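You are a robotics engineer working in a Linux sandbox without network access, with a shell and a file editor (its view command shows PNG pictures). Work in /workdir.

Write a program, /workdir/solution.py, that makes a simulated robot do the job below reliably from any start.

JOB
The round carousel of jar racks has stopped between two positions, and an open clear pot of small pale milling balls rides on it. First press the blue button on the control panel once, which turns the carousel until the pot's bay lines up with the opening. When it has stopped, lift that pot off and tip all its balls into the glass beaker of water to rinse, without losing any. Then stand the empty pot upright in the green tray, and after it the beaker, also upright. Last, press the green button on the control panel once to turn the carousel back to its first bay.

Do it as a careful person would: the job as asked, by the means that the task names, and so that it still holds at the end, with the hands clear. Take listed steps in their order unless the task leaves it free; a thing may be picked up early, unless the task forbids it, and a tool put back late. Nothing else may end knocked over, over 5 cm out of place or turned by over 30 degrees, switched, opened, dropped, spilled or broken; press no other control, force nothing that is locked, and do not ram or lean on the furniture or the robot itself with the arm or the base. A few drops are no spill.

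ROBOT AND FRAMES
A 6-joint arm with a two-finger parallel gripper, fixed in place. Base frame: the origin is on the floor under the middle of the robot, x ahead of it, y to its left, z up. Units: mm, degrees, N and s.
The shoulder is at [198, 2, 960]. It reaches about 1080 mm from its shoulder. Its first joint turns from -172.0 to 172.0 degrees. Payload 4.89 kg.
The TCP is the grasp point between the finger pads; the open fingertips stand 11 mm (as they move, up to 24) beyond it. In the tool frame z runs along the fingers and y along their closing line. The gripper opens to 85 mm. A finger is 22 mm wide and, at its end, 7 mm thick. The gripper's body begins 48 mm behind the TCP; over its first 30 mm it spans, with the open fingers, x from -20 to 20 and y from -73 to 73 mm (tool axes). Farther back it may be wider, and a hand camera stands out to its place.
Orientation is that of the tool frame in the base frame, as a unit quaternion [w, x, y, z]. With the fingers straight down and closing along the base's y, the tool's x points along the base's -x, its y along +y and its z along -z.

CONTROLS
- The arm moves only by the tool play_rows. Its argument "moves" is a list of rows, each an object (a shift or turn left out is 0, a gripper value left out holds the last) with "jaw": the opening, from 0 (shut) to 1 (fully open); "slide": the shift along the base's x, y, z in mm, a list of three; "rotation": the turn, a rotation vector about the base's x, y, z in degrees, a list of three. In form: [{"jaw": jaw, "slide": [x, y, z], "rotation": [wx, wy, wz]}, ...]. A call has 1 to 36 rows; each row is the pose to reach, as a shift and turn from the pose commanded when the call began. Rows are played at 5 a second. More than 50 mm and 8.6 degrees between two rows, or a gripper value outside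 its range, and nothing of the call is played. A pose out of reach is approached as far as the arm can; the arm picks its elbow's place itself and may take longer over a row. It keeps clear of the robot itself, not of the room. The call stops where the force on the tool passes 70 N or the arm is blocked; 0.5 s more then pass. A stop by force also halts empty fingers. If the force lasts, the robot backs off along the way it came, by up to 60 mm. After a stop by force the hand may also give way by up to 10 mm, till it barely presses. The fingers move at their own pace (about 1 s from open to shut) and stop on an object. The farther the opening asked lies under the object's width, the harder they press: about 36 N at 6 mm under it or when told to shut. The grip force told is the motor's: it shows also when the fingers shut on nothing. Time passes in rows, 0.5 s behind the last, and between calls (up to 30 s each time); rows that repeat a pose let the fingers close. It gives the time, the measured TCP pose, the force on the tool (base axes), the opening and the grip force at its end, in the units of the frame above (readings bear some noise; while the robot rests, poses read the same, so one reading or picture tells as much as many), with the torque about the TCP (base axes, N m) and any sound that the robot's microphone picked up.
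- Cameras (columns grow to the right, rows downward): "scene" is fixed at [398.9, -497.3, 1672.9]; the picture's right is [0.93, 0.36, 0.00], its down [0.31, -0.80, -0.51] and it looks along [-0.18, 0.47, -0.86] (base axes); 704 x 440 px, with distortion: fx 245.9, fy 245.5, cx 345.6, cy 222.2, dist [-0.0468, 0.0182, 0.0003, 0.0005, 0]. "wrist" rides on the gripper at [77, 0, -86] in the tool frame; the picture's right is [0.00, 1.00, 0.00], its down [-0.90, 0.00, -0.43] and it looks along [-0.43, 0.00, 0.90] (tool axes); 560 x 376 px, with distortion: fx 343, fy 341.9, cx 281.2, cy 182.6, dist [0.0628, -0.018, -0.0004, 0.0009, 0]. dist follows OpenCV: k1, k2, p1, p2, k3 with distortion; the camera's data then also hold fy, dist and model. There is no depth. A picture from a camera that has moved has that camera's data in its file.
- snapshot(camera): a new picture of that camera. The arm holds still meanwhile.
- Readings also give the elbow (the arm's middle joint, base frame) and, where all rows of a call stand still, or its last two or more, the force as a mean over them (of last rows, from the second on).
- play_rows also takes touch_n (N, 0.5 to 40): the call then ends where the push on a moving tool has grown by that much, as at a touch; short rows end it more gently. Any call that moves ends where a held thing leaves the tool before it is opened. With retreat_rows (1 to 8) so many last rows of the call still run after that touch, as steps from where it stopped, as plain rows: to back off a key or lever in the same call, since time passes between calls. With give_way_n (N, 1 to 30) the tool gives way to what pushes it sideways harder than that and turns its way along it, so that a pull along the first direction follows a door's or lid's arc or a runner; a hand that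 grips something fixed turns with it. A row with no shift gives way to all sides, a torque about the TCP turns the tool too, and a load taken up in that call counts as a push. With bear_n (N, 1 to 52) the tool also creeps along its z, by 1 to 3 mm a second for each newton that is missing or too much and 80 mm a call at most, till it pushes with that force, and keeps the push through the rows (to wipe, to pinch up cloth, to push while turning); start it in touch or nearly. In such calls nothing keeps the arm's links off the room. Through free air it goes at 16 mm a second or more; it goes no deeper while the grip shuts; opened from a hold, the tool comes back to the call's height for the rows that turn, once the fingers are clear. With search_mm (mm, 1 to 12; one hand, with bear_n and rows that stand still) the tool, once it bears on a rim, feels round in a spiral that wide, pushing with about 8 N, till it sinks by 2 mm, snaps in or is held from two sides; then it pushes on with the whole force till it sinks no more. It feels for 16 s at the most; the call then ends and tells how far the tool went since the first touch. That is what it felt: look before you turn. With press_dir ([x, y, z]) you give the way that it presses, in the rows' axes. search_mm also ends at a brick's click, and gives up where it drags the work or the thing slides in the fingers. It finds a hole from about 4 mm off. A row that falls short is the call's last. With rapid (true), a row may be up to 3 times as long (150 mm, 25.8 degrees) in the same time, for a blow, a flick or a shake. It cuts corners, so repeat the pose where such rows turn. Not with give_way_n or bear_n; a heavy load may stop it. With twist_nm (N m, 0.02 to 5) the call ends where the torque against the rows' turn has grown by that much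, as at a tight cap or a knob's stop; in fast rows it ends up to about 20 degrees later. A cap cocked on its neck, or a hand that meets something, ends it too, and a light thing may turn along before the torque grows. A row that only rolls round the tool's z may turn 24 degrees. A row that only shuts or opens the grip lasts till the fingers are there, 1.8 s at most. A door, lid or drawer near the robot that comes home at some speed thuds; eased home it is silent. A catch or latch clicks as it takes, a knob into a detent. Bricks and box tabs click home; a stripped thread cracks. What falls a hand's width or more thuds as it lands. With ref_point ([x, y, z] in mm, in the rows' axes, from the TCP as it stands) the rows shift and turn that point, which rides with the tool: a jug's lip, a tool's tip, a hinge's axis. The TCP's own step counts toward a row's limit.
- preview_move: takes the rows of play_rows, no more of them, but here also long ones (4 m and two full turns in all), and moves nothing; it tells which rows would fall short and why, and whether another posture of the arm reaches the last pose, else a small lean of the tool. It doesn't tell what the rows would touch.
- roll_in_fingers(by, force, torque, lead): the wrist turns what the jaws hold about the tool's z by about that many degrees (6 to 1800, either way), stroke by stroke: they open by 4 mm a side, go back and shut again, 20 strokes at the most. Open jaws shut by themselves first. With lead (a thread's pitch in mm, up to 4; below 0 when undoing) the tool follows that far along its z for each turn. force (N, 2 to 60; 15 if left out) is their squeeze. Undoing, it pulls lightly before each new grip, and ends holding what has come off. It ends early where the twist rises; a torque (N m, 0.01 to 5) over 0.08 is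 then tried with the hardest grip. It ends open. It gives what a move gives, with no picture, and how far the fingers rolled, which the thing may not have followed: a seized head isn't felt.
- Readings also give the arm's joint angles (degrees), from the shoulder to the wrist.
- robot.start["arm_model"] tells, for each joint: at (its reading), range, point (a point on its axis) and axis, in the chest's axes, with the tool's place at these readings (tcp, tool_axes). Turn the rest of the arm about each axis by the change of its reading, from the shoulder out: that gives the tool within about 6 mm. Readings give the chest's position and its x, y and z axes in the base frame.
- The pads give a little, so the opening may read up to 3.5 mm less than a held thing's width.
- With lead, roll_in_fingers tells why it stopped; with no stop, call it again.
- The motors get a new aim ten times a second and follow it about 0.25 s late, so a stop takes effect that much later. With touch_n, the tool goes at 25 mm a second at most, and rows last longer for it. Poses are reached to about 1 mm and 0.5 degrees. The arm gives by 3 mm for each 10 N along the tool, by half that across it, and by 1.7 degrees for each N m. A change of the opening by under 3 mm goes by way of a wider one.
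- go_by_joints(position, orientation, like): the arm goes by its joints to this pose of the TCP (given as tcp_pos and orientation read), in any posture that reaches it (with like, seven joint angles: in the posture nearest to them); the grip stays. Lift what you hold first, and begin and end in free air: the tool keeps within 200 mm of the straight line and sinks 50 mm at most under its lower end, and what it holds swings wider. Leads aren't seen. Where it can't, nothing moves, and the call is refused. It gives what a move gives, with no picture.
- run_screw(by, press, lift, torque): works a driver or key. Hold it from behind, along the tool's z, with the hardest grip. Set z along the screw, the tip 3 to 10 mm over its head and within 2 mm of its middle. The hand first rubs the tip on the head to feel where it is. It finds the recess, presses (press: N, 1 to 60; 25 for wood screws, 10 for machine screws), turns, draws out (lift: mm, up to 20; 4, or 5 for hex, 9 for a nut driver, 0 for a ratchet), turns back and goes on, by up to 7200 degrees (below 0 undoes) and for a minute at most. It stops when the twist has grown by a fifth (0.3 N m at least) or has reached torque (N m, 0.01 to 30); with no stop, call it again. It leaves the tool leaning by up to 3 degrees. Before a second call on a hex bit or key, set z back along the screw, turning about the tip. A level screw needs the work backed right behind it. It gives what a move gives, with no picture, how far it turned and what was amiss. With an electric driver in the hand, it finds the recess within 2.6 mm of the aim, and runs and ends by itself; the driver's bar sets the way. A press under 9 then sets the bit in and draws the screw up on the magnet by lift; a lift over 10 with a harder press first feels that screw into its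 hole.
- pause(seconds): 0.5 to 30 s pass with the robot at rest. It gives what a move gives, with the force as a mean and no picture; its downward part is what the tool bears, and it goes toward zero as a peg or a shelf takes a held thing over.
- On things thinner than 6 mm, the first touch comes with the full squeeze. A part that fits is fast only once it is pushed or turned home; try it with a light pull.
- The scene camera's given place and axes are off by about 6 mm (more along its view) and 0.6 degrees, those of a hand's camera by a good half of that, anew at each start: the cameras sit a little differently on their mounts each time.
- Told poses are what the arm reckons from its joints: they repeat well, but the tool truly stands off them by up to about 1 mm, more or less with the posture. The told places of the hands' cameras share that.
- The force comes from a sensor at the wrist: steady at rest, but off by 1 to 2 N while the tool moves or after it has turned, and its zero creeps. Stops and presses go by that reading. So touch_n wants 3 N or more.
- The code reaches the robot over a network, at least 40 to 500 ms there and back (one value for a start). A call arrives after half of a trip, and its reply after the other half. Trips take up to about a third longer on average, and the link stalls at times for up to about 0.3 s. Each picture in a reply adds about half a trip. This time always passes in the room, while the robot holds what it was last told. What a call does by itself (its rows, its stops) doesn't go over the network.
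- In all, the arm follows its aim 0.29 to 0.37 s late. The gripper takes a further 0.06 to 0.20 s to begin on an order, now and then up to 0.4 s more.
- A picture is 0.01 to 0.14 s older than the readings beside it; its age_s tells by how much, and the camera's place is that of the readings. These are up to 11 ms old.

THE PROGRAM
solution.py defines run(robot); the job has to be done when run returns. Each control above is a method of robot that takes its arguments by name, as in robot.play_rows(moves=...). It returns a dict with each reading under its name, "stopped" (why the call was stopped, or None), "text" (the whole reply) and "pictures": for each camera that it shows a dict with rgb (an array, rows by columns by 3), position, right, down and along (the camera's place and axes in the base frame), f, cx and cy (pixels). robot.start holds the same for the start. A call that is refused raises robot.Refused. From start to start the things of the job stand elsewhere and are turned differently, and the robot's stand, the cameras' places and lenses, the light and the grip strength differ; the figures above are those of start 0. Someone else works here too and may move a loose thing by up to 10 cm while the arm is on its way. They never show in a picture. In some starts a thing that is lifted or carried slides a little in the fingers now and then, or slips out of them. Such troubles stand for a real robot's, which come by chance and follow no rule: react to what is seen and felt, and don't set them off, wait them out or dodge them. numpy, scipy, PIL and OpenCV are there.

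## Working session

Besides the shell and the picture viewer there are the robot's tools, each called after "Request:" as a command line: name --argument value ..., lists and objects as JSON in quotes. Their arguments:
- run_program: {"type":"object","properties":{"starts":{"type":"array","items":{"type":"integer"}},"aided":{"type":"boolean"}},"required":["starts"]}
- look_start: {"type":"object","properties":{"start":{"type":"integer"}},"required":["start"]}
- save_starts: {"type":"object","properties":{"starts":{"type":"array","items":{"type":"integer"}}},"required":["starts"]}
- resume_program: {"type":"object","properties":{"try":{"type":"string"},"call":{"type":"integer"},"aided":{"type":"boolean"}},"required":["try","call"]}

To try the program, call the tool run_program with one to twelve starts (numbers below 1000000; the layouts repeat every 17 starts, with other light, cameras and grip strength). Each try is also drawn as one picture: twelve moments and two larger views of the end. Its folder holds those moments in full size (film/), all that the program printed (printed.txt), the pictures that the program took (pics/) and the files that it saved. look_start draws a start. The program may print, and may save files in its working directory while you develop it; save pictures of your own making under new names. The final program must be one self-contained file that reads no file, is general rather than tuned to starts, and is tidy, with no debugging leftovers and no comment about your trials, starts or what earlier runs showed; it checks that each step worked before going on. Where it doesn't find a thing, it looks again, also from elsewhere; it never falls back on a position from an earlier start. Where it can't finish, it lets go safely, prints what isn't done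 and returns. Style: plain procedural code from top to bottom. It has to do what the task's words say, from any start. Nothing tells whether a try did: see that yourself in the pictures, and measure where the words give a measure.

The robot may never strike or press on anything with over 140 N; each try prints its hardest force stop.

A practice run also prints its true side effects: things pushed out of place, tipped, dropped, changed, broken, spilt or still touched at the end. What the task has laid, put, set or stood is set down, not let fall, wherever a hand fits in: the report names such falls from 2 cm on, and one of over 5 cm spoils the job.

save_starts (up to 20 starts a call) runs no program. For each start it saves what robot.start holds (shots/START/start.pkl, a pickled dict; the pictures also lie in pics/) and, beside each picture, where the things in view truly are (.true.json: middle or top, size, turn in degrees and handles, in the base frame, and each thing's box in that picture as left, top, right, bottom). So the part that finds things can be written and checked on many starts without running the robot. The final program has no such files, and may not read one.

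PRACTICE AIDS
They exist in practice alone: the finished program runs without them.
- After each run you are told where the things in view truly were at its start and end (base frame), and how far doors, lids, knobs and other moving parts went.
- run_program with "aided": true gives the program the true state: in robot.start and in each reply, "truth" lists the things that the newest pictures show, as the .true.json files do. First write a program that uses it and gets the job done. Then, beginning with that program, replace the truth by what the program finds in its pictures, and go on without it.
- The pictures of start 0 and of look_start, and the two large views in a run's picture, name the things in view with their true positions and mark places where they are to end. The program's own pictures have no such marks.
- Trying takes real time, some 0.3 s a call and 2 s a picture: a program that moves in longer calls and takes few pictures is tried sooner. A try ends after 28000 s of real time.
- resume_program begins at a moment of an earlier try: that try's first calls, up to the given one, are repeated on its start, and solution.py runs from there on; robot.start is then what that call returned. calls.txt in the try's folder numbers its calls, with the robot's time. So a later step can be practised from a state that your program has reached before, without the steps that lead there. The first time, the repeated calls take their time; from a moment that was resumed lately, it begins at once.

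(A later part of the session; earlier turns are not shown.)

View /workdir/v.png

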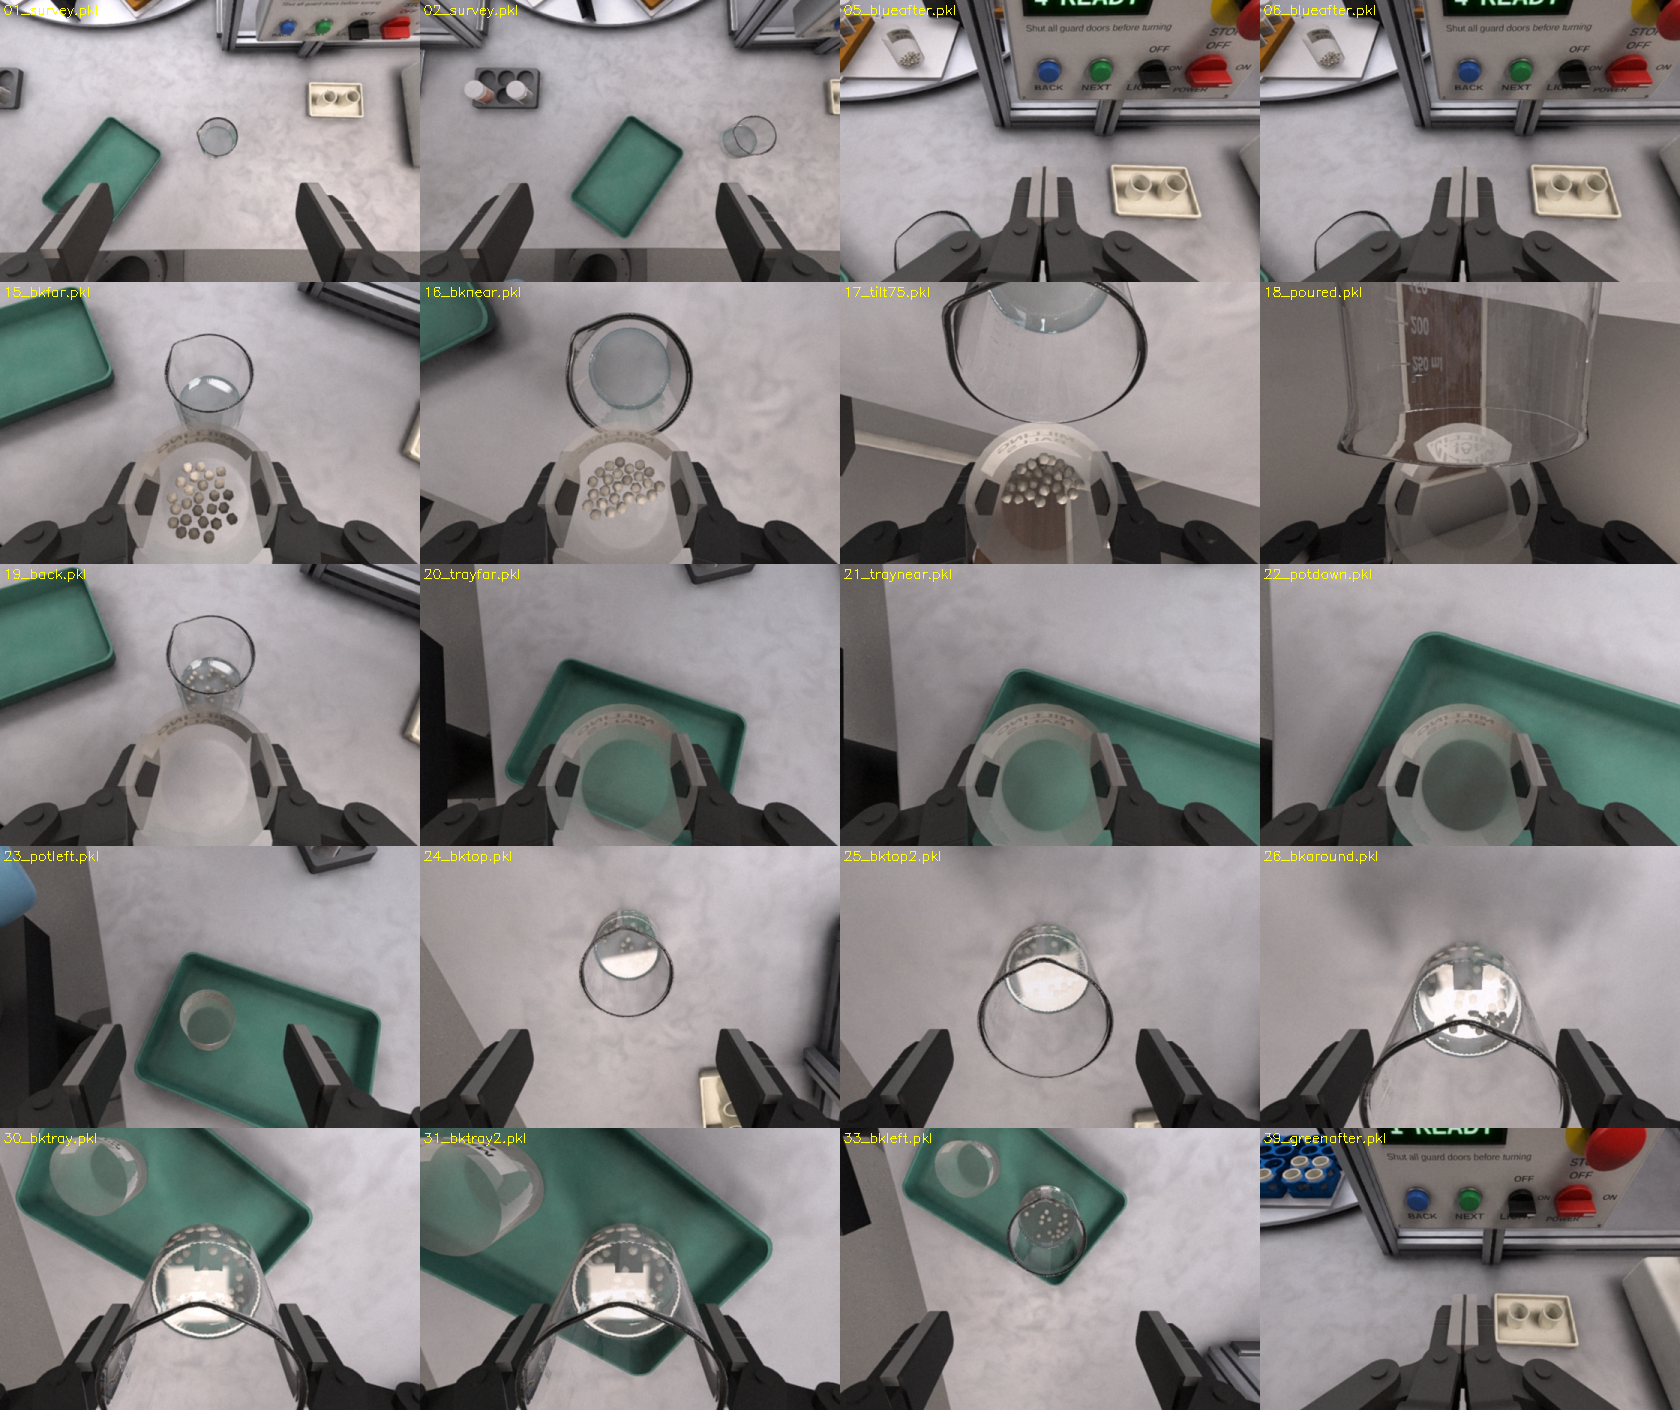

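```bash
cd /workdir/dev; sed -i '1a def print(*a):\n    open("log.txt","a").write(" ".join(map(str,a))+"\\n")' a_job.py; head -4 a_job.py; cat p_head.py p_motion.py a_job.py > ../solution.py
```

```text
import pickle
def print(*a):
    open("log.txt","a").write(" ".join(map(str,a))+"\n")
def look(job,tag):
```

Request:
run_program --starts '[1,2,3,4,5,6,7,8]' --aided true

```text
start 1: the program ran to its end; ended at 135 s after 86 calls; force stops 0; side effects: none; picture: runs/005_start1/film.png
truly, at the start (base frame, mm): back button middle [652.0, -575.0, 1018.0], slid to -0.0 (shut 0.0, open 4.0); ball pot middle [860.0, -66.0, 913.0], turned 172.0 degrees; lab beaker middle [504.0, -590.0, 897.0], turned 129.0 degrees; jar tray top [448.0, -381.0, 854.0], turned 123.0 degrees; next button middle [652.0, -630.0, 1018.0], slid to -0.0 (shut 0.0, open 4.0)
truly, at the end (base frame, mm): back button middle [652.0, -575.0, 1018.0], slid to -0.0 (shut 0.0, open 4.0); ball pot middle [420.0, -337.0, 884.0], turned -63.0 degrees; lab beaker middle [471.0, -415.0, 901.0], turned 149.0 degrees; next button middle [652.0, -630.0, 1018.0], slid to -0.0 (shut 0.0, open 4.0); emergency stop button middle [630.0, -740.0, 1093.0], slid to 0.0 (shut 0.0, open 8.0); cell light switch middle [647.0, -685.0, 1016.0], turned to 90.0 degrees (shut 0.0, open 90.0); cell power switch middle [648.0, -740.0, 1016.0], turned to 90.0 degrees (shut 0.0, open 90.0); crucible middle [583.0, -695.0, 872.0], turned -90.0 degrees; crucible middle [583.0, -740.0, 872.0], turned -53.0 degrees; firing tray middle [585.0, -720.0, 857.0], turned -92.0 degrees; jar tray middle [448.0, -381.0, 864.0], turned 123.0 degrees; mixer hood middle [550.0, -945.0, 977.0], turned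 to -0.0 degrees (shut 0.0, open 80.0); mixer cup middle [550.0, -945.0, 940.0], turned to -0.0 degrees (shut 0.0, open 360.0); jar mixer middle [545.0, -945.0, 900.0], turned -90.0 degrees; mixer start button middle [434.0, -953.0, 890.0], slid to -0.0 (shut 0.0, open 4.0); mixer time dial middle [429.0, -994.0, 888.0], turned to 0.0 degrees (shut 0.0, open 90.0)
truly, parts that move: back button slides from 0 (shut) to 4 (open) mm: -0 at the start, -0 to 3.1 on the way, -0 at the end; next button slides from 0 (shut) to 4 (open) mm: -0 at the start, -0 to 3.2 on the way, -0 at the end; cell light switch turns from 0 (shut) to 90 (open) degrees: 90 at the start, 90 to 90 on the way, 90 at the end; emergency stop button slides from 0 (shut) to 8 (open) mm: 0 at the start, 0 to 0 on the way, 0 at the end; cell power switch turns from 0 (shut) to 90 (open) degrees: 90 at the start, 90 to 90 on the way, 90 at the end; mixer hood turns from 0 (shut) to 80 (open) degrees: -0 at the start, -0 to -0 on the way, -0 at the end; mixer cup turns from 0 (shut) to 360 (open) degrees: -0 at the start, -0 to -0 on the way, -0 at the end; mixer start button slides from 0 (shut) to 4 (open) mm: -0 at the start, -0 to -0 on the way, -0 at the end

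start 2: the program ran to its end; ended at 122 s after 86 calls; force stops 0; side effects: none; picture: runs/005_start2/film.png
truly, at the start (base frame, mm): back button middle [652.0, -525.0, 1018.0], slid to -0.0 (shut 0.0, open 4.0); ball pot middle [848.0, -3.0, 913.0], turned 166.0 degrees; lab beaker middle [398.0, -388.0, 897.0], turned -157.0 degrees; jar tray top [404.0, -99.0, 854.0], turned -67.0 degrees; next button middle [652.0, -580.0, 1018.0], slid to -0.0 (shut 0.0, open 4.0); jar tray middle [404.0, -99.0, 864.0], turned -67.0 degrees
truly, at the end (base frame, mm): back button middle [652.0, -525.0, 1018.0], slid to -0.0 (shut 0.0, open 4.0); ball pot middle [424.0, -147.0, 884.0], turned -68.0 degrees; lab beaker middle [388.0, -62.0, 901.0], turned -150.0 degrees; jar tray top [404.0, -99.0, 854.0], turned -67.0 degrees; next button middle [652.0, -580.0, 1018.0], slid to -0.0 (shut 0.0, open 4.0); emergency stop button middle [630.0, -690.0, 1093.0], slid to 0.0 (shut 0.0, open 8.0); cell light switch middle [647.0, -635.0, 1016.0], turned to 90.0 degrees (shut 0.0, open 90.0); cell power switch middle [648.0, -690.0, 1016.0], turned to 90.0 degrees (shut 0.0, open 90.0); crucible middle [583.0, -645.0, 872.0], turned -90.0 degrees; crucible middle [583.0, -690.0, 872.0], turned -53.0 degrees; firing tray middle [585.0, -670.0, 857.0], turned -92.0 degrees; mixer hood middle [550.0, -895.0, 977.0], turned to -0.0 degrees (shut 0.0, open 80.0); jar mixer middle [545.0, -895.0, 900.0], turned -90.0 degrees
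truly, parts that move: back button slides from 0 (shut) to 4 (open) mm: -0 at the start, -0 to 3.2 on the way, -0 at the end; next button slides from 0 (shut) to 4 (open) mm: -0 at the start, -0 to 3.2 on the way, -0 at the end; cell light switch turns from 0 (shut) to 90 (open) degrees: 90 at the start, 90 to 90 on the way, 90 at the end; emergency stop button slides from 0 (shut) to 8 (open) mm: 0 at the start, 0 to 0 on the way, 0 at the end; cell power switch turns from 0 (shut) to 90 (open) degrees: 90 at the start, 90 to 90 on the way, 90 at the end; ethanol pump slides from 0 (shut) to 20 (open) mm: -0 at the start, -0 to -0 on the way, -0 at the end; mixer hood turns from 0 (shut) to 80 (open) degrees: -0 at the start, -0 to -0 on the way, -0 at the end

start 3: the program ran to its end; ended at 134 s after 86 calls; force stops 0; side effects: none; picture: runs/005_start3/film.png
truly, at the start (base frame, mm): back button middle [602.0, -575.0, 1018.0], slid to -0.0 (shut 0.0, open 4.0); ball pot middle [811.0, -51.0, 913.0], turned -50.0 degrees; lab beaker middle [320.0, -468.0, 897.0], turned -33.0 degrees; jar tray top [552.0, -321.0, 854.0], turned 73.0 degrees; next button middle [602.0, -630.0, 1018.0], slid to -0.0 (shut 0.0, open 4.0); jar tray middle [552.0, -321.0, 864.0], turned 73.0 degrees
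truly, at the end (base frame, mm): back button middle [602.0, -575.0, 1018.0], slid to -0.0 (shut 0.0, open 4.0); ball pot middle [537.0, -370.0, 884.0], turned 45.0 degrees; lab beaker middle [563.0, -282.0, 901.0], turned 1.0 degrees; jar tray top [552.0, -321.0, 854.0], turned 73.0 degrees; next button middle [602.0, -630.0, 1018.0], slid to -0.0 (shut 0.0, open 4.0); emergency stop button middle [580.0, -740.0, 1093.0], slid to 0.0 (shut 0.0, open 8.0); cell light switch middle [597.0, -685.0, 1016.0], turned to 90.0 degrees (shut 0.0, open 90.0); cell power switch middle [598.0, -740.0, 1016.0], turned to 90.0 degrees (shut 0.0, open 90.0); crucible middle [533.0, -695.0, 872.0], turned -90.0 degrees; crucible middle [533.0, -740.0, 872.0], turned -53.0 degrees; firing tray middle [535.0, -720.0, 857.0], turned -92.0 degrees; mixer hood middle [500.0, -945.0, 977.0], turned to -0.0 degrees (shut 0.0, open 80.0); jar mixer middle [495.0, -945.0, 900.0], turned -90.0 degrees; jar tray middle [552.0, -321.0, 864.0], turned 73.0 degrees
truly, parts that move: back button slides from 0 (shut) to 4 (open) mm: -0 at the start, -0 to 3.2 on the way, -0 at the end; next button slides from 0 (shut) to 4 (open) mm: -0 at the start, -0 to 3.3 on the way, -0 at the end; cell light switch turns from 0 (shut) to 90 (open) degrees: 90 at the start, 90 to 90 on the way, 90 at the end; emergency stop button slides from 0 (shut) to 8 (open) mm: 0 at the start, 0 to 0 on the way, 0 at the end; cell power switch turns from 0 (shut) to 90 (open) degrees: 90 at the start, 90 to 90 on the way, 90 at the end; mixer hood turns from 0 (shut) to 80 (open) degrees: -0 at the start, -0 to -0 on the way, -0 at the end

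start 4: the program ran to its end; ended at 136 s after 86 calls; force stops 0; side effects: none; picture: runs/005_start4/film.png
truly, at the start (base frame, mm): back button middle [652.0, -525.0, 1018.0], slid to -0.0 (shut 0.0, open 4.0); ball pot middle [874.0, -12.0, 913.0], turned -58.0 degrees; lab beaker middle [434.0, -422.0, 897.0], turned 77.0 degrees; jar tray top [453.0, -161.0, 854.0], turned -140.0 degrees; next button middle [652.0, -580.0, 1018.0], slid to -0.0 (shut 0.0, open 4.0); jar tray middle [453.0, -161.0, 864.0], turned -140.0 degrees; jar lid middle [591.0, 25.0, 901.0], turned -50.0 degrees; sample jar middle [591.0, 25.0, 878.0], turned -50.0 degrees; jar lid middle [591.0, 105.0, 901.0], turned -90.0 degrees; slurry jar middle [591.0, 105.0, 878.0], turned -90.0 degrees; transfer rack middle [610.0, 65.0, 858.0], turned -90.0 degrees
truly, at the end (base frame, mm): back button middle [652.0, -525.0, 1018.0], slid to -0.0 (shut 0.0, open 4.0); ball pot middle [493.0, -127.0, 884.0], turned 127.0 degrees; lab beaker middle [424.0, -186.0, 901.0], turned 96.0 degrees; next button middle [652.0, -580.0, 1018.0], slid to -0.0 (shut 0.0, open 4.0); emergency stop button middle [630.0, -690.0, 1093.0], slid to 0.0 (shut 0.0, open 8.0); cell light switch middle [647.0, -635.0, 1016.0], turned to 90.0 degrees (shut 0.0, open 90.0); cell power switch middle [648.0, -690.0, 1016.0], turned to 90.0 degrees (shut 0.0, open 90.0); crucible middle [583.0, -645.0, 872.0], turned -90.0 degrees; crucible middle [583.0, -690.0, 872.0], turned -53.0 degrees; firing tray middle [585.0, -670.0, 857.0], turned -92.0 degrees; mixer hood middle [550.0, -895.0, 977.0], turned to -0.0 degrees (shut 0.0, open 80.0); jar mixer middle [545.0, -895.0, 900.0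], turned -90.0 degrees
truly, parts that move: back button slides from 0 (shut) to 4 (open) mm: -0 at the start, -0 to 3.2 on the way, -0 at the end; next button slides from 0 (shut) to 4 (open) mm: -0 at the start, -0 to 3.2 on the way, -0 at the end; cell light switch turns from 0 (shut) to 90 (open) degrees: 90 at the start, 90 to 90 on the way, 90 at the end; emergency stop button slides from 0 (shut) to 8 (open) mm: 0 at the start, 0 to 0 on the way, 0 at the end; cell power switch turns from 0 (shut) to 90 (open) degrees: 90 at the start, 90 to 90 on the way, 90 at the end; mixer hood turns from 0 (shut) to 80 (open) degrees: -0 at the start, -0 to -0 on the way, -0 at the end; mixer cup turns from 0 (shut) to 360 (open) degrees: -0 at the start, -0 to -0 on the way, -0 at the end; right middle cabinet door turns from 0 (shut) to 108 (open) degrees: 0 at the start, 0 to 0 on the way, 0 at the end

start 5: the program ran to its end; ended at 159 s after 86 calls; force stops 0; side effects: none; picture: runs/005_start5/film.png
truly, at the start (base frame, mm): back button middle [652.0, -525.0, 1018.0], slid to -0.0 (shut 0.0, open 4.0); ball pot middle [861.0, -1.0, 913.0], turned -50.0 degrees; lab beaker middle [325.0, -388.0, 897.0], turned 87.0 degrees; jar tray top [457.0, 12.0, 854.0], turned 106.0 degrees; next button middle [652.0, -580.0, 1018.0], slid to -0.0 (shut 0.0, open 4.0)
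truly, at the end (base frame, mm): back button middle [652.0, -525.0, 1018.0], slid to -0.0 (shut 0.0, open 4.0); ball pot middle [472.0, -40.0, 884.0], turned 69.0 degrees; lab beaker middle [447.0, 51.0, 901.0], turned 89.0 degrees; jar tray top [457.0, 12.0, 854.0], turned 106.0 degrees; next button middle [652.0, -580.0, 1018.0], slid to -0.0 (shut 0.0, open 4.0); emergency stop button middle [630.0, -690.0, 1093.0], slid to 0.0 (shut 0.0, open 8.0); cell light switch middle [647.0, -635.0, 1016.0], turned to 90.0 degrees (shut 0.0, open 90.0); cell power switch middle [648.0, -690.0, 1016.0], turned to 90.0 degrees (shut 0.0, open 90.0); crucible middle [583.0, -645.0, 872.0], turned -90.0 degrees; crucible middle [583.0, -690.0, 872.0], turned -53.0 degrees; firing tray middle [585.0, -670.0, 857.0], turned -92.0 degrees; mixer hood middle [550.0, -895.0, 977.0], turned to -0.0 degrees (shut 0.0, open 80.0); jar mixer middle [545.0, -895.0, 900.0], turned -90.0 degrees
truly, parts that move: back button slides from 0 (shut) to 4 (open) mm: -0 at the start, -0 to 3.1 on the way, -0 at the end; next button slides from 0 (shut) to 4 (open) mm: -0 at the start, -0 to 3.2 on the way, -0 at the end; cell light switch turns from 0 (shut) to 90 (open) degrees: 90 at the start, 90 to 90 on the way, 90 at the end; emergency stop button slides from 0 (shut) to 8 (open) mm: 0 at the start, 0 to 0 on the way, 0 at the end; cell power switch turns from 0 (shut) to 90 (open) degrees: 90 at the start, 90 to 90 on the way, 90 at the end; ethanol pump slides from 0 (shut) to 20 (open) mm: -0 at the start, -0 to -0 on the way, -0 at the end; right middle cabinet door turns from 0 (shut) to 108 (open) degrees: 0 at the start, 0 to 0 on the way, 0 at the end; mixer hood turns from 0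 (shut) to 80 (open) degrees: -0 at the start, -0 to -0 on the way, -0 at the end

start 6: the program ran to its end; ended at 122 s after 86 calls; force stops 0; side effects: none; picture: runs/005_start6/film.png
truly, at the start (base frame, mm): back button middle [702.0, -525.0, 1018.0], slid to -0.0 (shut 0.0, open 4.0); ball pot middle [906.0, -7.0, 913.0], turned -79.0 degrees; lab beaker middle [518.0, -424.0, 897.0], turned 66.0 degrees; jar tray top [678.0, -184.0, 854.0], turned 170.0 degrees; next button middle [702.0, -580.0, 1018.0], slid to -0.0 (shut 0.0, open 4.0)
truly, at the end (base frame, mm): back button middle [702.0, -525.0, 1018.0], slid to -0.0 (shut 0.0, open 4.0); ball pot middle [728.0, -194.0, 884.0], turned 24.0 degrees; lab beaker middle [639.0, -176.0, 901.0], turned 91.0 degrees; jar tray top [678.0, -184.0, 854.0], turned 170.0 degrees; next button middle [702.0, -580.0, 1018.0], slid to -0.0 (shut 0.0, open 4.0); emergency stop button middle [680.0, -690.0, 1093.0], slid to 0.0 (shut 0.0, open 8.0); cell light switch middle [697.0, -635.0, 1016.0], turned to 90.0 degrees (shut 0.0, open 90.0); cell power switch middle [698.0, -690.0, 1016.0], turned to 90.0 degrees (shut 0.0, open 90.0); crucible middle [633.0, -645.0, 872.0], turned -90.0 degrees; crucible middle [633.0, -690.0, 872.0], turned -53.0 degrees; firing tray middle [635.0, -670.0, 857.0], turned -92.0 degrees; mixer hood middle [600.0, -895.0, 977.0], turned to -0.0 degrees (shut 0.0, open 80.0); jar mixer middle [595.0, -895.0, 900.0], turned -90.0 degrees
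truly, parts that move: back button slides from 0 (shut) to 4 (open) mm: -0 at the start, -0 to 3.2 on the way, -0 at the end; next button slides from 0 (shut) to 4 (open) mm: -0 at the start, -0 to 3.1 on the way, -0 at the end; cell light switch turns from 0 (shut) to 90 (open) degrees: 90 at the start, 90 to 90 on the way, 90 at the end; emergency stop button slides from 0 (shut) to 8 (open) mm: 0 at the start, 0 to 0 on the way, 0 at the end; cell power switch turns from 0 (shut) to 90 (open) degrees: 90 at the start, 90 to 90 on the way, 90 at the end; mixer hood turns from 0 (shut) to 80 (open) degrees: -0 at the start, -0 to -0 on the way, -0 at the end

start 7: the program ran to its end; ended at 117 s after 86 calls; force stops 0; side effects: none; picture: runs/005_start7/film.png
truly, at the start (base frame, mm): back button middle [652.0, -575.0, 1018.0], slid to -0.0 (shut 0.0, open 4.0); ball pot middle [856.0, -63.0, 913.0], turned 60.0 degrees; lab beaker middle [369.0, -210.0, 897.0], turned 90.0 degrees; jar tray top [527.0, -193.0, 854.0], turned -77.0 degrees; next button middle [652.0, -630.0, 1018.0], slid to -0.0 (shut 0.0, open 4.0); ethanol pump middle [645.0, 250.0, 1046.0], slid to -0.0 (shut 0.0, open 20.0); jar lid middle [591.0, 55.0, 901.0], turned -90.0 degrees; jar lid middle [591.0, -25.0, 901.0], turned -50.0 degrees; slurry jar middle [591.0, 55.0, 878.0], turned -90.0 degrees; sample jar middle [591.0, -25.0, 878.0], turned -50.0 degrees
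truly, at the end (base frame, mm): back button middle [652.0, -575.0, 1018.0], slid to -0.0 (shut 0.0, open 4.0); ball pot middle [538.0, -247.0, 884.0], turned -180.0 degrees; lab beaker middle [518.0, -154.0, 901.0], turned 121.0 degrees; jar tray top [527.0, -193.0, 854.0], turned -77.0 degrees; next button middle [652.0, -630.0, 1018.0], slid to -0.0 (shut 0.0, open 4.0); emergency stop button middle [630.0, -740.0, 1093.0], slid to 0.0 (shut 0.0, open 8.0); cell light switch middle [647.0, -685.0, 1016.0], turned to 90.0 degrees (shut 0.0, open 90.0); cell power switch middle [648.0, -740.0, 1016.0], turned to 90.0 degrees (shut 0.0, open 90.0); crucible middle [583.0, -695.0, 872.0], turned -90.0 degrees; crucible middle [583.0, -740.0, 872.0], turned -53.0 degrees; firing tray middle [585.0, -720.0, 857.0], turned -92.0 degrees; mixer hood middle [550.0, -945.0, 977.0], turned to -0.0 degrees (shut 0.0, open 80.0); jar mixer middle [545.0, -945.0, 900.0], turned -90.0 degrees
truly, parts that move: back button slides from 0 (shut) to 4 (open) mm: -0 at the start, -0 to 3.1 on the way, -0 at the end; next button slides from 0 (shut) to 4 (open) mm: -0 at the start, -0 to 3 on the way, -0 at the end; ethanol pump slides from 0 (shut) to 20 (open) mm: -0 at the start, -0 to -0 on the way, -0 at the end; cell light switch turns from 0 (shut) to 90 (open) degrees: 90 at the start, 90 to 90 on the way, 90 at the end; emergency stop button slides from 0 (shut) to 8 (open) mm: 0 at the start, 0 to 0 on the way, 0 at the end; cell power switch turns from 0 (shut) to 90 (open) degrees: 90 at the start, 90 to 90 on the way, 90 at the end; mixer hood turns from 0 (shut) to 80 (open) degrees: -0 at the start, -0 to -0 on the way, -0 at the end

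start 8: the program ran to its end; ended at 139 s after 86 calls; force stops 0; side effects: none; picture: runs/005_start8/film.png
truly, at the start (base frame, mm): back button middle [602.0, -575.0, 1018.0], slid to -0.0 (shut 0.0, open 4.0); ball pot middle [825.0, -32.0, 913.0], turned -142.0 degrees; lab beaker middle [373.0, -518.0, 897.0], turned 157.0 degrees; jar tray top [356.0, -213.0, 854.0], turned -117.0 degrees; next button middle [602.0, -630.0, 1018.0], slid to -0.0 (shut 0.0, open 4.0)
truly, at the end (base frame, mm): back button middle [602.0, -575.0, 1018.0], slid to -0.0 (shut 0.0, open 4.0); ball pot middle [332.0, -259.0, 884.0], turned 43.0 degrees; lab beaker middle [374.0, -177.0, 901.0], turned -180.0 degrees; jar tray top [356.0, -213.0, 854.0], turned -117.0 degrees; next button middle [602.0, -630.0, 1018.0], slid to -0.0 (shut 0.0, open 4.0); emergency stop button middle [580.0, -740.0, 1093.0], slid to 0.0 (shut 0.0, open 8.0); cell light switch middle [597.0, -685.0, 1016.0], turned to 90.0 degrees (shut 0.0, open 90.0); cell power switch middle [598.0, -740.0, 1016.0], turned to 90.0 degrees (shut 0.0, open 90.0); crucible middle [533.0, -695.0, 872.0], turned -90.0 degrees; crucible middle [533.0, -740.0, 872.0], turned -53.0 degrees; firing tray middle [535.0, -720.0, 857.0], turned -92.0 degrees; mixer hood middle [500.0, -945.0, 977.0], turned to -0.0 degrees (shut 0.0, open 80.0); mixer cup middle [500.0, -945.0, 940.0], turned to -0.0 degrees (shut 0.0, open 360.0); jar mixer middle [495.0, -945.0, 900.0], turned -90.0 degrees
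truly, parts that move: back button slides from 0 (shut) to 4 (open) mm: -0 at the start, -0 to 3.3 on the way, -0 at the end; next button slides from 0 (shut) to 4 (open) mm: -0 at the start, -0 to 3.2 on the way, -0 at the end; cell light switch turns from 0 (shut) to 90 (open) degrees: 90 at the start, 90 to 90 on the way, 90 at the end; emergency stop button slides from 0 (shut) to 8 (open) mm: 0 at the start, 0 to 0 on the way, 0 at the end; cell power switch turns from 0 (shut) to 90 (open) degrees: 90 at the start, 90 to 90 on the way, 90 at the end; mixer hood turns from 0 (shut) to 80 (open) degrees: -0 at the start, -0 to -0 on the way, -0 at the end; mixer cup turns from 0 (shut) to 360 (open) degrees: -0 at the start, -0 to -0 on the way, -0 at the end; mixer start button slides from 0 (shut) to 4 (open) mm: -0 at the start, -0 to -0 on the way, -0 at the end
```

```bash
cd /workdir; cat > dev/summ.py <<'E'
import pickle,glob,sys,numpy as np
from scipy.spatial.transform import Rotation as Rot
np.set_printoptions(suppress=True,precision=1,linewidth=200)
for d in sys.argv[1:]:
    prev={}; out=[]
    for f in sorted(glob.glob(d+'/[0-9]*.pkl')):
        r=pickle.load(open(f,'rb')); T={}
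        for t in r['truth']: T.setdefault(t['name'],t)
        rd=r['reading']; q=rd['orientation']; R=Rot.from_quat([*q[1:],q[0]]).as_matrix(); p=np.array(rd['tcp_pos']); w=rd['grip_width']
        n=f.split('/')[-1][:-4]
        if n.endswith('potfar'): out.append(f"potrel{np.array(T['ball pot']['centre'][:2])-T['back button']['centre'][:2]}")
        for k,nm,ww in (('pot','ball pot',47),('bk','lab beaker',70),('tray','jar tray',-9)):
            c=np.array(T[nm].get('centre',T[nm].get('top')),float)
            if k=='tray': c[2]=0
            held=abs(w-ww)<3 and np.linalg.norm(c-p)<60
            v=(c-p)@R if held else c
            if k in prev and prev[k][0]==held and np.linalg.norm(v-prev[k][1])>2.0 and not(k=='pot' and 'blue' in n): out.append(f"{n}:{k}{'(held)' if held else ''} {v-prev[k][1]} tilt {T[nm].get('tilt')}")
            if k in prev and prev[k][0] and not held and 'left' not in n: out.append(f"{n}:{k} LOST {c} tilt {T[nm].get('tilt')} w {w}")
            prev[k]=(held,v)
    print(d.split('/')[-1],'; '.join(out))
E
python3 dev/summ.py runs/004* runs/005*; grep -h -E "stopped" runs/005*/log.txt | grep -v -E "potdown|bkdown|click" | cut -c1-200
```

```text
004_start0 potrel[184. 260.]
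005_start1 potrel[209. 239.]
005_start2 potrel[191. 238.]
005_start3 potrel[198. 250.]
005_start4 potrel[215. 252.]
005_start5 potrel[198. 250.]; 19_back:pot(held) [ 0.7 -0.  -2.8] tilt 0
005_start6 potrel[199. 241.]
005_start7 potrel[204. 238.]; 15_bkfar:pot(held) [-3.2  0.1 -1.1] tilt 0
005_start8 potrel[192. 272.]
```

Request:
run_program --starts '[9,10,11,12,13,14,15,16]' --aided true

```text
start 9: the program ran to its end; ended at 165 s after 86 calls; force stops 0; side effects: none; picture: runs/006_start9/film.png
truly, at the start (base frame, mm): back button middle [602.0, -575.0, 1018.0], slid to -0.0 (shut 0.0, open 4.0); ball pot middle [801.0, -64.0, 913.0], turned -2.0 degrees; lab beaker middle [350.0, -177.0, 897.0], turned 116.0 degrees; jar tray top [568.0, -180.0, 854.0], turned 29.0 degrees; next button middle [602.0, -630.0, 1018.0], slid to -0.0 (shut 0.0, open 4.0)
truly, at the end (base frame, mm): back button middle [602.0, -575.0, 1018.0], slid to -0.0 (shut 0.0, open 4.0); ball pot middle [522.0, -207.0, 884.0], turned 121.0 degrees; lab beaker middle [602.0, -161.0, 901.0], turned 149.0 degrees; jar tray top [568.0, -180.0, 854.0], turned 29.0 degrees; next button middle [602.0, -630.0, 1018.0], slid to -0.0 (shut 0.0, open 4.0); emergency stop button middle [580.0, -740.0, 1093.0], slid to 0.0 (shut 0.0, open 8.0); cell light switch middle [597.0, -685.0, 1016.0], turned to 90.0 degrees (shut 0.0, open 90.0); cell power switch middle [598.0, -740.0, 1016.0], turned to 90.0 degrees (shut 0.0, open 90.0); crucible middle [533.0, -695.0, 872.0], turned -90.0 degrees; crucible middle [533.0, -740.0, 872.0], turned -53.0 degrees; firing tray middle [535.0, -720.0, 857.0], turned -92.0 degrees; mixer hood middle [500.0, -945.0, 977.0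], turned to -0.0 degrees (shut 0.0, open 80.0); jar mixer middle [495.0, -945.0, 900.0], turned -90.0 degrees
truly, parts that move: back button slides from 0 (shut) to 4 (open) mm: -0 at the start, -0 to 3.3 on the way, -0 at the end; next button slides from 0 (shut) to 4 (open) mm: -0 at the start, -0 to 3.3 on the way, -0 at the end; cell light switch turns from 0 (shut) to 90 (open) degrees: 90 at the start, 90 to 90 on the way, 90 at the end; emergency stop button slides from 0 (shut) to 8 (open) mm: 0 at the start, 0 to 0 on the way, 0 at the end; cell power switch turns from 0 (shut) to 90 (open) degrees: 90 at the start, 90 to 90 on the way, 90 at the end; mixer hood turns from 0 (shut) to 80 (open) degrees: -0 at the start, -0 to -0 on the way, -0 at the end

start 10: the program ran to its end; ended at 124 s after 86 calls; force stops 0; side effects: none; picture: runs/006_start10/film.png
truly, at the start (base frame, mm): back button middle [602.0, -525.0, 1018.0], slid to -0.0 (shut 0.0, open 4.0); ball pot middle [811.0, -1.0, 913.0], turned -50.0 degrees; lab beaker middle [359.0, -528.0, 897.0], turned 151.0 degrees; jar tray top [443.0, -223.0, 854.0], turned 60.0 degrees; next button middle [602.0, -580.0, 1018.0], slid to -0.0 (shut 0.0, open 4.0); jar tray middle [443.0, -223.0, 864.0], turned 60.0 degrees; cell light switch middle [597.0, -635.0, 1016.0], turned to 90.0 degrees (shut 0.0, open 90.0)
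truly, at the end (base frame, mm): back button middle [602.0, -525.0, 1018.0], slid to -0.0 (shut 0.0, open 4.0); ball pot middle [417.0, -269.0, 884.0], turned 105.0 degrees; lab beaker middle [463.0, -189.0, 901.0], turned -180.0 degrees; next button middle [602.0, -580.0, 1018.0], slid to -0.0 (shut 0.0, open 4.0); emergency stop button middle [580.0, -690.0, 1093.0], slid to 0.0 (shut 0.0, open 8.0); cell light switch middle [597.0, -635.0, 1016.0], turned to 90.0 degrees (shut 0.0, open 90.0); cell power switch middle [598.0, -690.0, 1016.0], turned to 90.0 degrees (shut 0.0, open 90.0); crucible middle [533.0, -645.0, 872.0], turned -90.0 degrees; crucible middle [533.0, -690.0, 872.0], turned -53.0 degrees; firing tray middle [535.0, -670.0, 857.0], turned -92.0 degrees; mixer hood middle [500.0, -895.0, 977.0], turned to -0.0 degrees (shut 0.0, open 80.0); jar mixer middle [495.0, -895.0, 900.0], turned -90.0 degrees; jar tray middle [443.0, -223.0, 864.0], turned 60.0 degrees
truly, parts that move: back button slides from 0 (shut) to 4 (open) mm: -0 at the start, -0 to 3 on the way, -0 at the end; next button slides from 0 (shut) to 4 (open) mm: -0 at the start, -0 to 3.1 on the way, -0 at the end; cell light switch turns from 0 (shut) to 90 (open) degrees: 90 at the start, 90 to 90 on the way, 90 at the end; emergency stop button slides from 0 (shut) to 8 (open) mm: 0 at the start, 0 to 0 on the way, 0 at the end; cell power switch turns from 0 (shut) to 90 (open) degrees: 90 at the start, 90 to 90 on the way, 90 at the end; mixer start button slides from 0 (shut) to 4 (open) mm: -0 at the start, -0 to -0 on the way, -0 at the end; mixer hood turns from 0 (shut) to 80 (open) degrees: -0 at the start, -0 to -0 on the way, -0 at the end; mixer time dial turns from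 0 (shut) to 90 (open) degrees: 0 at the start, 0 to 0 on the way, 0 at the end

start 11: the program ran to its end; ended at 132 s after 86 calls; force stops 0; side effects: none; picture: runs/006_start11/film.png
truly, at the start (base frame, mm): back button middle [652.0, -475.0, 1018.0], slid to -0.0 (shut 0.0, open 4.0); ball pot middle [848.0, 44.0, 913.0], turned -106.0 degrees; lab beaker middle [356.0, -503.0, 897.0], turned -85.0 degrees; jar tray top [399.0, -26.0, 854.0], turned 125.0 degrees; next button middle [652.0, -530.0, 1018.0], slid to -0.0 (shut 0.0, open 4.0)
truly, at the end (base frame, mm): back button middle [652.0, -475.0, 1018.0], slid to -0.0 (shut 0.0, open 4.0); ball pot middle [429.0, -69.0, 884.0], turned 19.0 degrees; lab beaker middle [376.0, 7.0, 901.0], turned -30.0 degrees; jar tray top [399.0, -26.0, 854.0], turned 125.0 degrees; next button middle [652.0, -530.0, 1018.0], slid to -0.0 (shut 0.0, open 4.0); emergency stop button middle [630.0, -640.0, 1093.0], slid to 0.0 (shut 0.0, open 8.0); cell light switch middle [647.0, -585.0, 1016.0], turned to 90.0 degrees (shut 0.0, open 90.0); cell power switch middle [648.0, -640.0, 1016.0], turned to 90.0 degrees (shut 0.0, open 90.0); crucible middle [583.0, -595.0, 872.0], turned -90.0 degrees; crucible middle [583.0, -640.0, 872.0], turned -53.0 degrees; firing tray middle [585.0, -620.0, 857.0], turned -92.0 degrees; mixer hood middle [550.0, -845.0, 977.0], turned to -0.0 degrees (shut 0.0, open 80.0); jar mixer middle [545.0, -845.0, 900.0], turned -90.0 degrees
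truly, parts that move: back button slides from 0 (shut) to 4 (open) mm: -0 at the start, -0 to 3.2 on the way, -0 at the end; next button slides from 0 (shut) to 4 (open) mm: -0 at the start, -0 to 3.1 on the way, -0 at the end; emergency stop button slides from 0 (shut) to 8 (open) mm: 0 at the start, 0 to 0 on the way, 0 at the end; cell light switch turns from 0 (shut) to 90 (open) degrees: 90 at the start, 90 to 90 on the way, 90 at the end; cell power switch turns from 0 (shut) to 90 (open) degrees: 90 at the start, 90 to 90 on the way, 90 at the end; ethanol pump slides from 0 (shut) to 20 (open) mm: -0 at the start, -0 to -0 on the way, -0 at the end; mixer hood turns from 0 (shut) to 80 (open) degrees: -0 at the start, -0 to -0 on the way, -0 at the end

start 12: the program ran to its end; ended at 124 s after 86 calls; force stops 0; side effects: none; picture: runs/006_start12/film.png
truly, at the start (base frame, mm): back button middle [602.0, -525.0, 1018.0], slid to -0.0 (shut 0.0, open 4.0); ball pot middle [794.0, -2.0, 913.0], turned 78.0 degrees; lab beaker middle [357.0, -160.0, 897.0], turned -110.0 degrees; jar tray top [597.0, -136.0, 854.0], turned -81.0 degrees; next button middle [602.0, -580.0, 1018.0], slid to -0.0 (shut 0.0, open 4.0)
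truly, at the end (base frame, mm): back button middle [602.0, -525.0, 1018.0], slid to -0.0 (shut 0.0, open 4.0); ball pot middle [605.0, -188.0, 884.0], turned -156.0 degrees; lab beaker middle [591.0, -97.0, 901.0], turned -60.0 degrees; jar tray top [597.0, -136.0, 854.0], turned -81.0 degrees; next button middle [602.0, -580.0, 1018.0], slid to -0.0 (shut 0.0, open 4.0); emergency stop button middle [580.0, -690.0, 1093.0], slid to 0.0 (shut 0.0, open 8.0); cell light switch middle [597.0, -635.0, 1016.0], turned to 90.0 degrees (shut 0.0, open 90.0); cell power switch middle [598.0, -690.0, 1016.0], turned to 90.0 degrees (shut 0.0, open 90.0); crucible middle [533.0, -645.0, 872.0], turned -90.0 degrees; crucible middle [533.0, -690.0, 872.0], turned -53.0 degrees; firing tray middle [535.0, -670.0, 857.0], turned -92.0 degrees; mixer hood middle [500.0, -895.0, 977.0], turned to -0.0 degrees (shut 0.0, open 80.0); jar mixer middle [495.0, -895.0, 900.0], turned -90.0 degrees; mixer start button middle [384.0, -903.0, 890.0], slid to -0.0 (shut 0.0, open 4.0); mixer time dial middle [379.0, -944.0, 888.0], turned to 0.0 degrees (shut 0.0, open 90.0)
truly, parts that move: back button slides from 0 (shut) to 4 (open) mm: -0 at the start, -0 to 3 on the way, -0 at the end; next button slides from 0 (shut) to 4 (open) mm: -0 at the start, -0 to 3.1 on the way, -0 at the end; cell light switch turns from 0 (shut) to 90 (open) degrees: 90 at the start, 90 to 90 on the way, 90 at the end; mixer hood turns from 0 (shut) to 80 (open) degrees: -0 at the start, -0 to -0 on the way, -0 at the end; mixer start button slides from 0 (shut) to 4 (open) mm: -0 at the start, -0 to -0 on the way, -0 at the end; emergency stop button slides from 0 (shut) to 8 (open) mm: 0 at the start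, 0 to 0 on the way, 0 at the end; cell power switch turns from 0 (shut) to 90 (open) degrees: 90 at the start, 90 to 90 on the way, 90 at the end; mixer time dial turns from 0 (shut) to 90 (open) degrees: 0 at the start, 0 to 0 on the way, 0 at the end

start 13: the program ran to its end; ended at 118 s after 86 calls; force stops 0; side effects: none; picture: runs/006_start13/film.png
truly, at the start (base frame, mm): back button middle [602.0, -575.0, 1018.0], slid to -0.0 (shut 0.0, open 4.0); ball pot middle [825.0, -37.0, 913.0], turned -36.0 degrees; lab beaker middle [295.0, -335.0, 897.0], turned 164.0 degrees; jar tray top [518.0, -417.0, 854.0], turned -45.0 degrees; next button middle [602.0, -630.0, 1018.0], slid to -0.0 (shut 0.0, open 4.0)
truly, at the end (base frame, mm): back button middle [602.0, -575.0, 1018.0], slid to -0.0 (shut 0.0, open 4.0); ball pot middle [555.0, -453.0, 884.0], turned 29.0 degrees; lab beaker middle [490.0, -388.0, 901.0], turned -180.0 degrees; jar tray top [518.0, -417.0, 854.0], turned -45.0 degrees; next button middle [602.0, -630.0, 1018.0], slid to -0.0 (shut 0.0, open 4.0); emergency stop button middle [580.0, -740.0, 1093.0], slid to 0.0 (shut 0.0, open 8.0); cell light switch middle [597.0, -685.0, 1016.0], turned to 90.0 degrees (shut 0.0, open 90.0); cell power switch middle [598.0, -740.0, 1016.0], turned to 90.0 degrees (shut 0.0, open 90.0); crucible middle [533.0, -695.0, 872.0], turned -90.0 degrees; crucible middle [533.0, -740.0, 872.0], turned -53.0 degrees; firing tray middle [535.0, -720.0, 857.0], turned -92.0 degrees; jar tray middle [518.0, -417.0, 864.0], turned -45.0 degrees; mixer hood middle [500.0, -945.0, 977.0], turned to -0.0 degrees (shut 0.0, open 80.0); mixer cup middle [500.0, -945.0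, 940.0], turned to -0.0 degrees (shut 0.0, open 360.0); jar mixer middle [495.0, -945.0, 900.0], turned -90.0 degrees
truly, parts that move: back button slides from 0 (shut) to 4 (open) mm: -0 at the start, -0 to 3.1 on the way, -0 at the end; next button slides from 0 (shut) to 4 (open) mm: -0 at the start, -0 to 3.1 on the way, -0 at the end; cell light switch turns from 0 (shut) to 90 (open) degrees: 90 at the start, 90 to 90 on the way, 90 at the end; emergency stop button slides from 0 (shut) to 8 (open) mm: 0 at the start, 0 to 0 on the way, 0 at the end; cell power switch turns from 0 (shut) to 90 (open) degrees: 90 at the start, 90 to 90 on the way, 90 at the end; mixer hood turns from 0 (shut) to 80 (open) degrees: -0 at the start, -0 to -0 on the way, -0 at the end; mixer cup turns from 0 (shut) to 360 (open) degrees: -0 at the start, -0 to -0 on the way, -0 at the end

start 14: the program ran to its end; ended at 135 s after 86 calls; force stops 0; side effects: none; picture: runs/006_start14/film.png
truly, at the start (base frame, mm): back button middle [702.0, -475.0, 1018.0], slid to -0.0 (shut 0.0, open 4.0); ball pot middle [922.0, 59.0, 913.0], turned -171.0 degrees; lab beaker middle [508.0, -538.0, 897.0], turned 49.0 degrees; jar tray top [465.0, -45.0, 854.0], turned -13.0 degrees; next button middle [702.0, -530.0, 1018.0], slid to -0.0 (shut 0.0, open 4.0)
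truly, at the end (base frame, mm): back button middle [702.0, -475.0, 1018.0], slid to -0.0 (shut 0.0, open 4.0); ball pot middle [516.0, -58.0, 884.0], turned 15.0 degrees; lab beaker middle [426.0, -36.0, 901.0], turned 59.0 degrees; jar tray top [465.0, -45.0, 854.0], turned -13.0 degrees; next button middle [702.0, -530.0, 1018.0], slid to -0.0 (shut 0.0, open 4.0); emergency stop button middle [680.0, -640.0, 1093.0], slid to 0.0 (shut 0.0, open 8.0); cell light switch middle [697.0, -585.0, 1016.0], turned to 90.0 degrees (shut 0.0, open 90.0); cell power switch middle [698.0, -640.0, 1016.0], turned to 90.0 degrees (shut 0.0, open 90.0); crucible middle [633.0, -595.0, 872.0], turned -90.0 degrees; crucible middle [633.0, -640.0, 872.0], turned -53.0 degrees; firing tray middle [635.0, -620.0, 857.0], turned -92.0 degrees; mixer hood middle [600.0, -845.0, 977.0], turned to -0.0 degrees (shut 0.0, open 80.0); jar mixer middle [595.0, -845.0, 900.0], turned -90.0 degrees
truly, parts that move: back button slides from 0 (shut) to 4 (open) mm: -0 at the start, -0 to 2.9 on the way, -0 at the end; next button slides from 0 (shut) to 4 (open) mm: -0 at the start, -0 to 3.2 on the way, -0 at the end; emergency stop button slides from 0 (shut) to 8 (open) mm: 0 at the start, 0 to 0 on the way, 0 at the end; cell light switch turns from 0 (shut) to 90 (open) degrees: 90 at the start, 90 to 90 on the way, 90 at the end; cell power switch turns from 0 (shut) to 90 (open) degrees: 90 at the start, 90 to 90 on the way, 90 at the end; mixer hood turns from 0 (shut) to 80 (open) degrees: -0 at the start, -0 to -0 on the way, -0 at the end; mixer cup turns from 0 (shut) to 360 (open) degrees: -0 at the start, -0 to -0 on the way, -0 at the end

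start 15: the program ran to its end; ended at 164 s after 86 calls; force stops 0; side effects: none; picture: runs/006_start15/film.png
truly, at the start (base frame, mm): back button middle [652.0, -525.0, 1018.0], slid to -0.0 (shut 0.0, open 4.0); ball pot middle [861.0, -1.0, 913.0], turned -50.0 degrees; lab beaker middle [316.0, -274.0, 897.0], turned -51.0 degrees; jar tray top [603.0, -301.0, 854.0], turned 20.0 degrees; next button middle [652.0, -580.0, 1018.0], slid to -0.0 (shut 0.0, open 4.0)
truly, at the end (base frame, mm): back button middle [652.0, -525.0, 1018.0], slid to -0.0 (shut 0.0, open 4.0); ball pot middle [554.0, -319.0, 884.0], turned 45.0 degrees; lab beaker middle [641.0, -288.0, 901.0], turned -29.0 degrees; jar tray top [603.0, -301.0, 854.0], turned 20.0 degrees; next button middle [652.0, -580.0, 1018.0], slid to -0.0 (shut 0.0, open 4.0); emergency stop button middle [630.0, -690.0, 1093.0], slid to 0.0 (shut 0.0, open 8.0); cell light switch middle [647.0, -635.0, 1016.0], turned to 90.0 degrees (shut 0.0, open 90.0); cell power switch middle [648.0, -690.0, 1016.0], turned to 90.0 degrees (shut 0.0, open 90.0); crucible middle [583.0, -645.0, 872.0], turned -90.0 degrees; crucible middle [583.0, -690.0, 872.0], turned -53.0 degrees; firing tray middle [585.0, -670.0, 857.0], turned -92.0 degrees; mixer hood middle [550.0, -895.0, 977.0], turned to -0.0 degrees (shut 0.0, open 80.0); mixer cup middle [550.0, -895.0, 940.0], turned to -0.0 degrees (shut 0.0, open 360.0); jar mixer middle [545.0, -895.0, 900.0], turned -90.0 degrees; jar tray middle [603.0, -301.0, 864.0], turned 20.0 degrees; mixer time dial middle [429.0, -944.0, 888.0], turned to 0.0 degrees (shut 0.0, open 90.0)
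truly, parts that move: back button slides from 0 (shut) to 4 (open) mm: -0 at the start, -0 to 3.3 on the way, -0 at the end; next button slides from 0 (shut) to 4 (open) mm: -0 at the start, -0 to 3.3 on the way, -0 at the end; cell light switch turns from 0 (shut) to 90 (open) degrees: 90 at the start, 90 to 90 on the way, 90 at the end; emergency stop button slides from 0 (shut) to 8 (open) mm: 0 at the start, 0 to 0 on the way, 0 at the end; cell power switch turns from 0 (shut) to 90 (open) degrees: 90 at the start, 90 to 90 on the way, 90 at the end; mixer hood turns from 0 (shut) to 80 (open) degrees: -0 at the start, -0 to -0 on the way, -0 at the end; mixer cup turns from 0 (shut) to 360 (open) degrees: -0 at the start, -0 to -0 on the way, -0 at the end; mixer time dial turns from 0 (shut) to 90 (open) degrees: 0 at the start, 0 to 0 on the way, 0 at the end

start 16: the program ran to its end; ended at 130 s after 86 calls; force stops 0; side effects: none; picture: runs/006_start16/film.png
truly, at the start (base frame, mm): back button middle [602.0, -475.0, 1018.0], slid to -0.0 (shut 0.0, open 4.0); ball pot middle [829.0, 54.0, 913.0], turned -8.0 degrees; lab beaker middle [345.0, -499.0, 897.0], turned 92.0 degrees; jar tray top [619.0, -274.0, 854.0], turned -78.0 degrees; next button middle [602.0, -530.0, 1018.0], slid to -0.0 (shut 0.0, open 4.0); jar lid middle [541.0, 75.0, 901.0], turned -50.0 degrees; ethanol pump middle [595.0, 350.0, 1046.0], slid to -0.0 (shut 0.0, open 20.0); jar lid middle [541.0, 155.0, 901.0], turned -90.0 degrees; sample jar middle [541.0, 75.0, 878.0], turned -50.0 degrees; slurry jar middle [541.0, 155.0, 878.0], turned -90.0 degrees; transfer rack middle [560.0, 115.0, 858.0], turned -90.0 degrees
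truly, at the end (base frame, mm): back button middle [602.0, -475.0, 1018.0], slid to -0.0 (shut 0.0, open 4.0); ball pot middle [597.0, -225.0, 884.0], turned 58.0 degrees; lab beaker middle [627.0, -312.0, 901.0], turned 120.0 degrees; jar tray top [619.0, -273.0, 854.0], turned -78.0 degrees; next button middle [602.0, -530.0, 1018.0], slid to -0.0 (shut 0.0, open 4.0); emergency stop button middle [580.0, -640.0, 1093.0], slid to 0.0 (shut 0.0, open 8.0); cell light switch middle [597.0, -585.0, 1016.0], turned to 90.0 degrees (shut 0.0, open 90.0); cell power switch middle [598.0, -640.0, 1016.0], turned to 90.0 degrees (shut 0.0, open 90.0); crucible middle [533.0, -595.0, 872.0], turned -90.0 degrees; crucible middle [533.0, -640.0, 872.0], turned -53.0 degrees; firing tray middle [535.0, -620.0, 857.0], turned -92.0 degrees; mixer hood middle [500.0, -845.0, 977.0], turned to -0.0 degrees (shut 0.0, open 80.0); jar mixer middle [495.0, -845.0, 900.0], turned -90.0 degrees; jar tray middle [619.0, -273.0, 864.0], turned -78.0 degrees
truly, parts that move: back button slides from 0 (shut) to 4 (open) mm: -0 at the start, -0 to 3.1 on the way, -0 at the end; next button slides from 0 (shut) to 4 (open) mm: -0 at the start, -0 to 2.9 on the way, -0 at the end; ethanol pump slides from 0 (shut) to 20 (open) mm: -0 at the start, -0 to -0 on the way, -0 at the end; cell light switch turns from 0 (shut) to 90 (open) degrees: 90 at the start, 90 to 90 on the way, 90 at the end; emergency stop button slides from 0 (shut) to 8 (open) mm: 0 at the start, 0 to 0 on the way, 0 at the end; cell power switch turns from 0 (shut) to 90 (open) degrees: 90 at the start, 90 to 90 on the way, 90 at the end; mixer start button slides from 0 (shut) to 4 (open) mm: -0 at the start, -0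 to -0 on the way, -0 at the end; mixer hood turns from 0 (shut) to 80 (open) degrees: -0 at the start, -0 to -0 on the way, -0 at the end
```

```bash
cd /workdir; python3 dev/summ.py runs/006*; grep -h -E "stopped" runs/006*/log.txt | grep -v -E "potdown|bkdown|click" | cut -c1-200
```

```text
006_start10 potrel[198. 250.]
006_start11 potrel[194. 236.]
006_start12 potrel[188. 236.]
006_start13 potrel[196. 269.]
006_start14 potrel[198. 264.]
006_start15 potrel[198. 250.]
006_start16 potrel[206. 266.]; 19_back:pot(held) [ 0.1 -0.8 -5.1] tilt 2; 20_trayfar:pot(held) [-1.5  0.3 -2.1] tilt 5
006_start9 potrel[202. 233.]; 15_bkfar:pot(held) [-3.2 -0.5 -0.5] tilt 2
```

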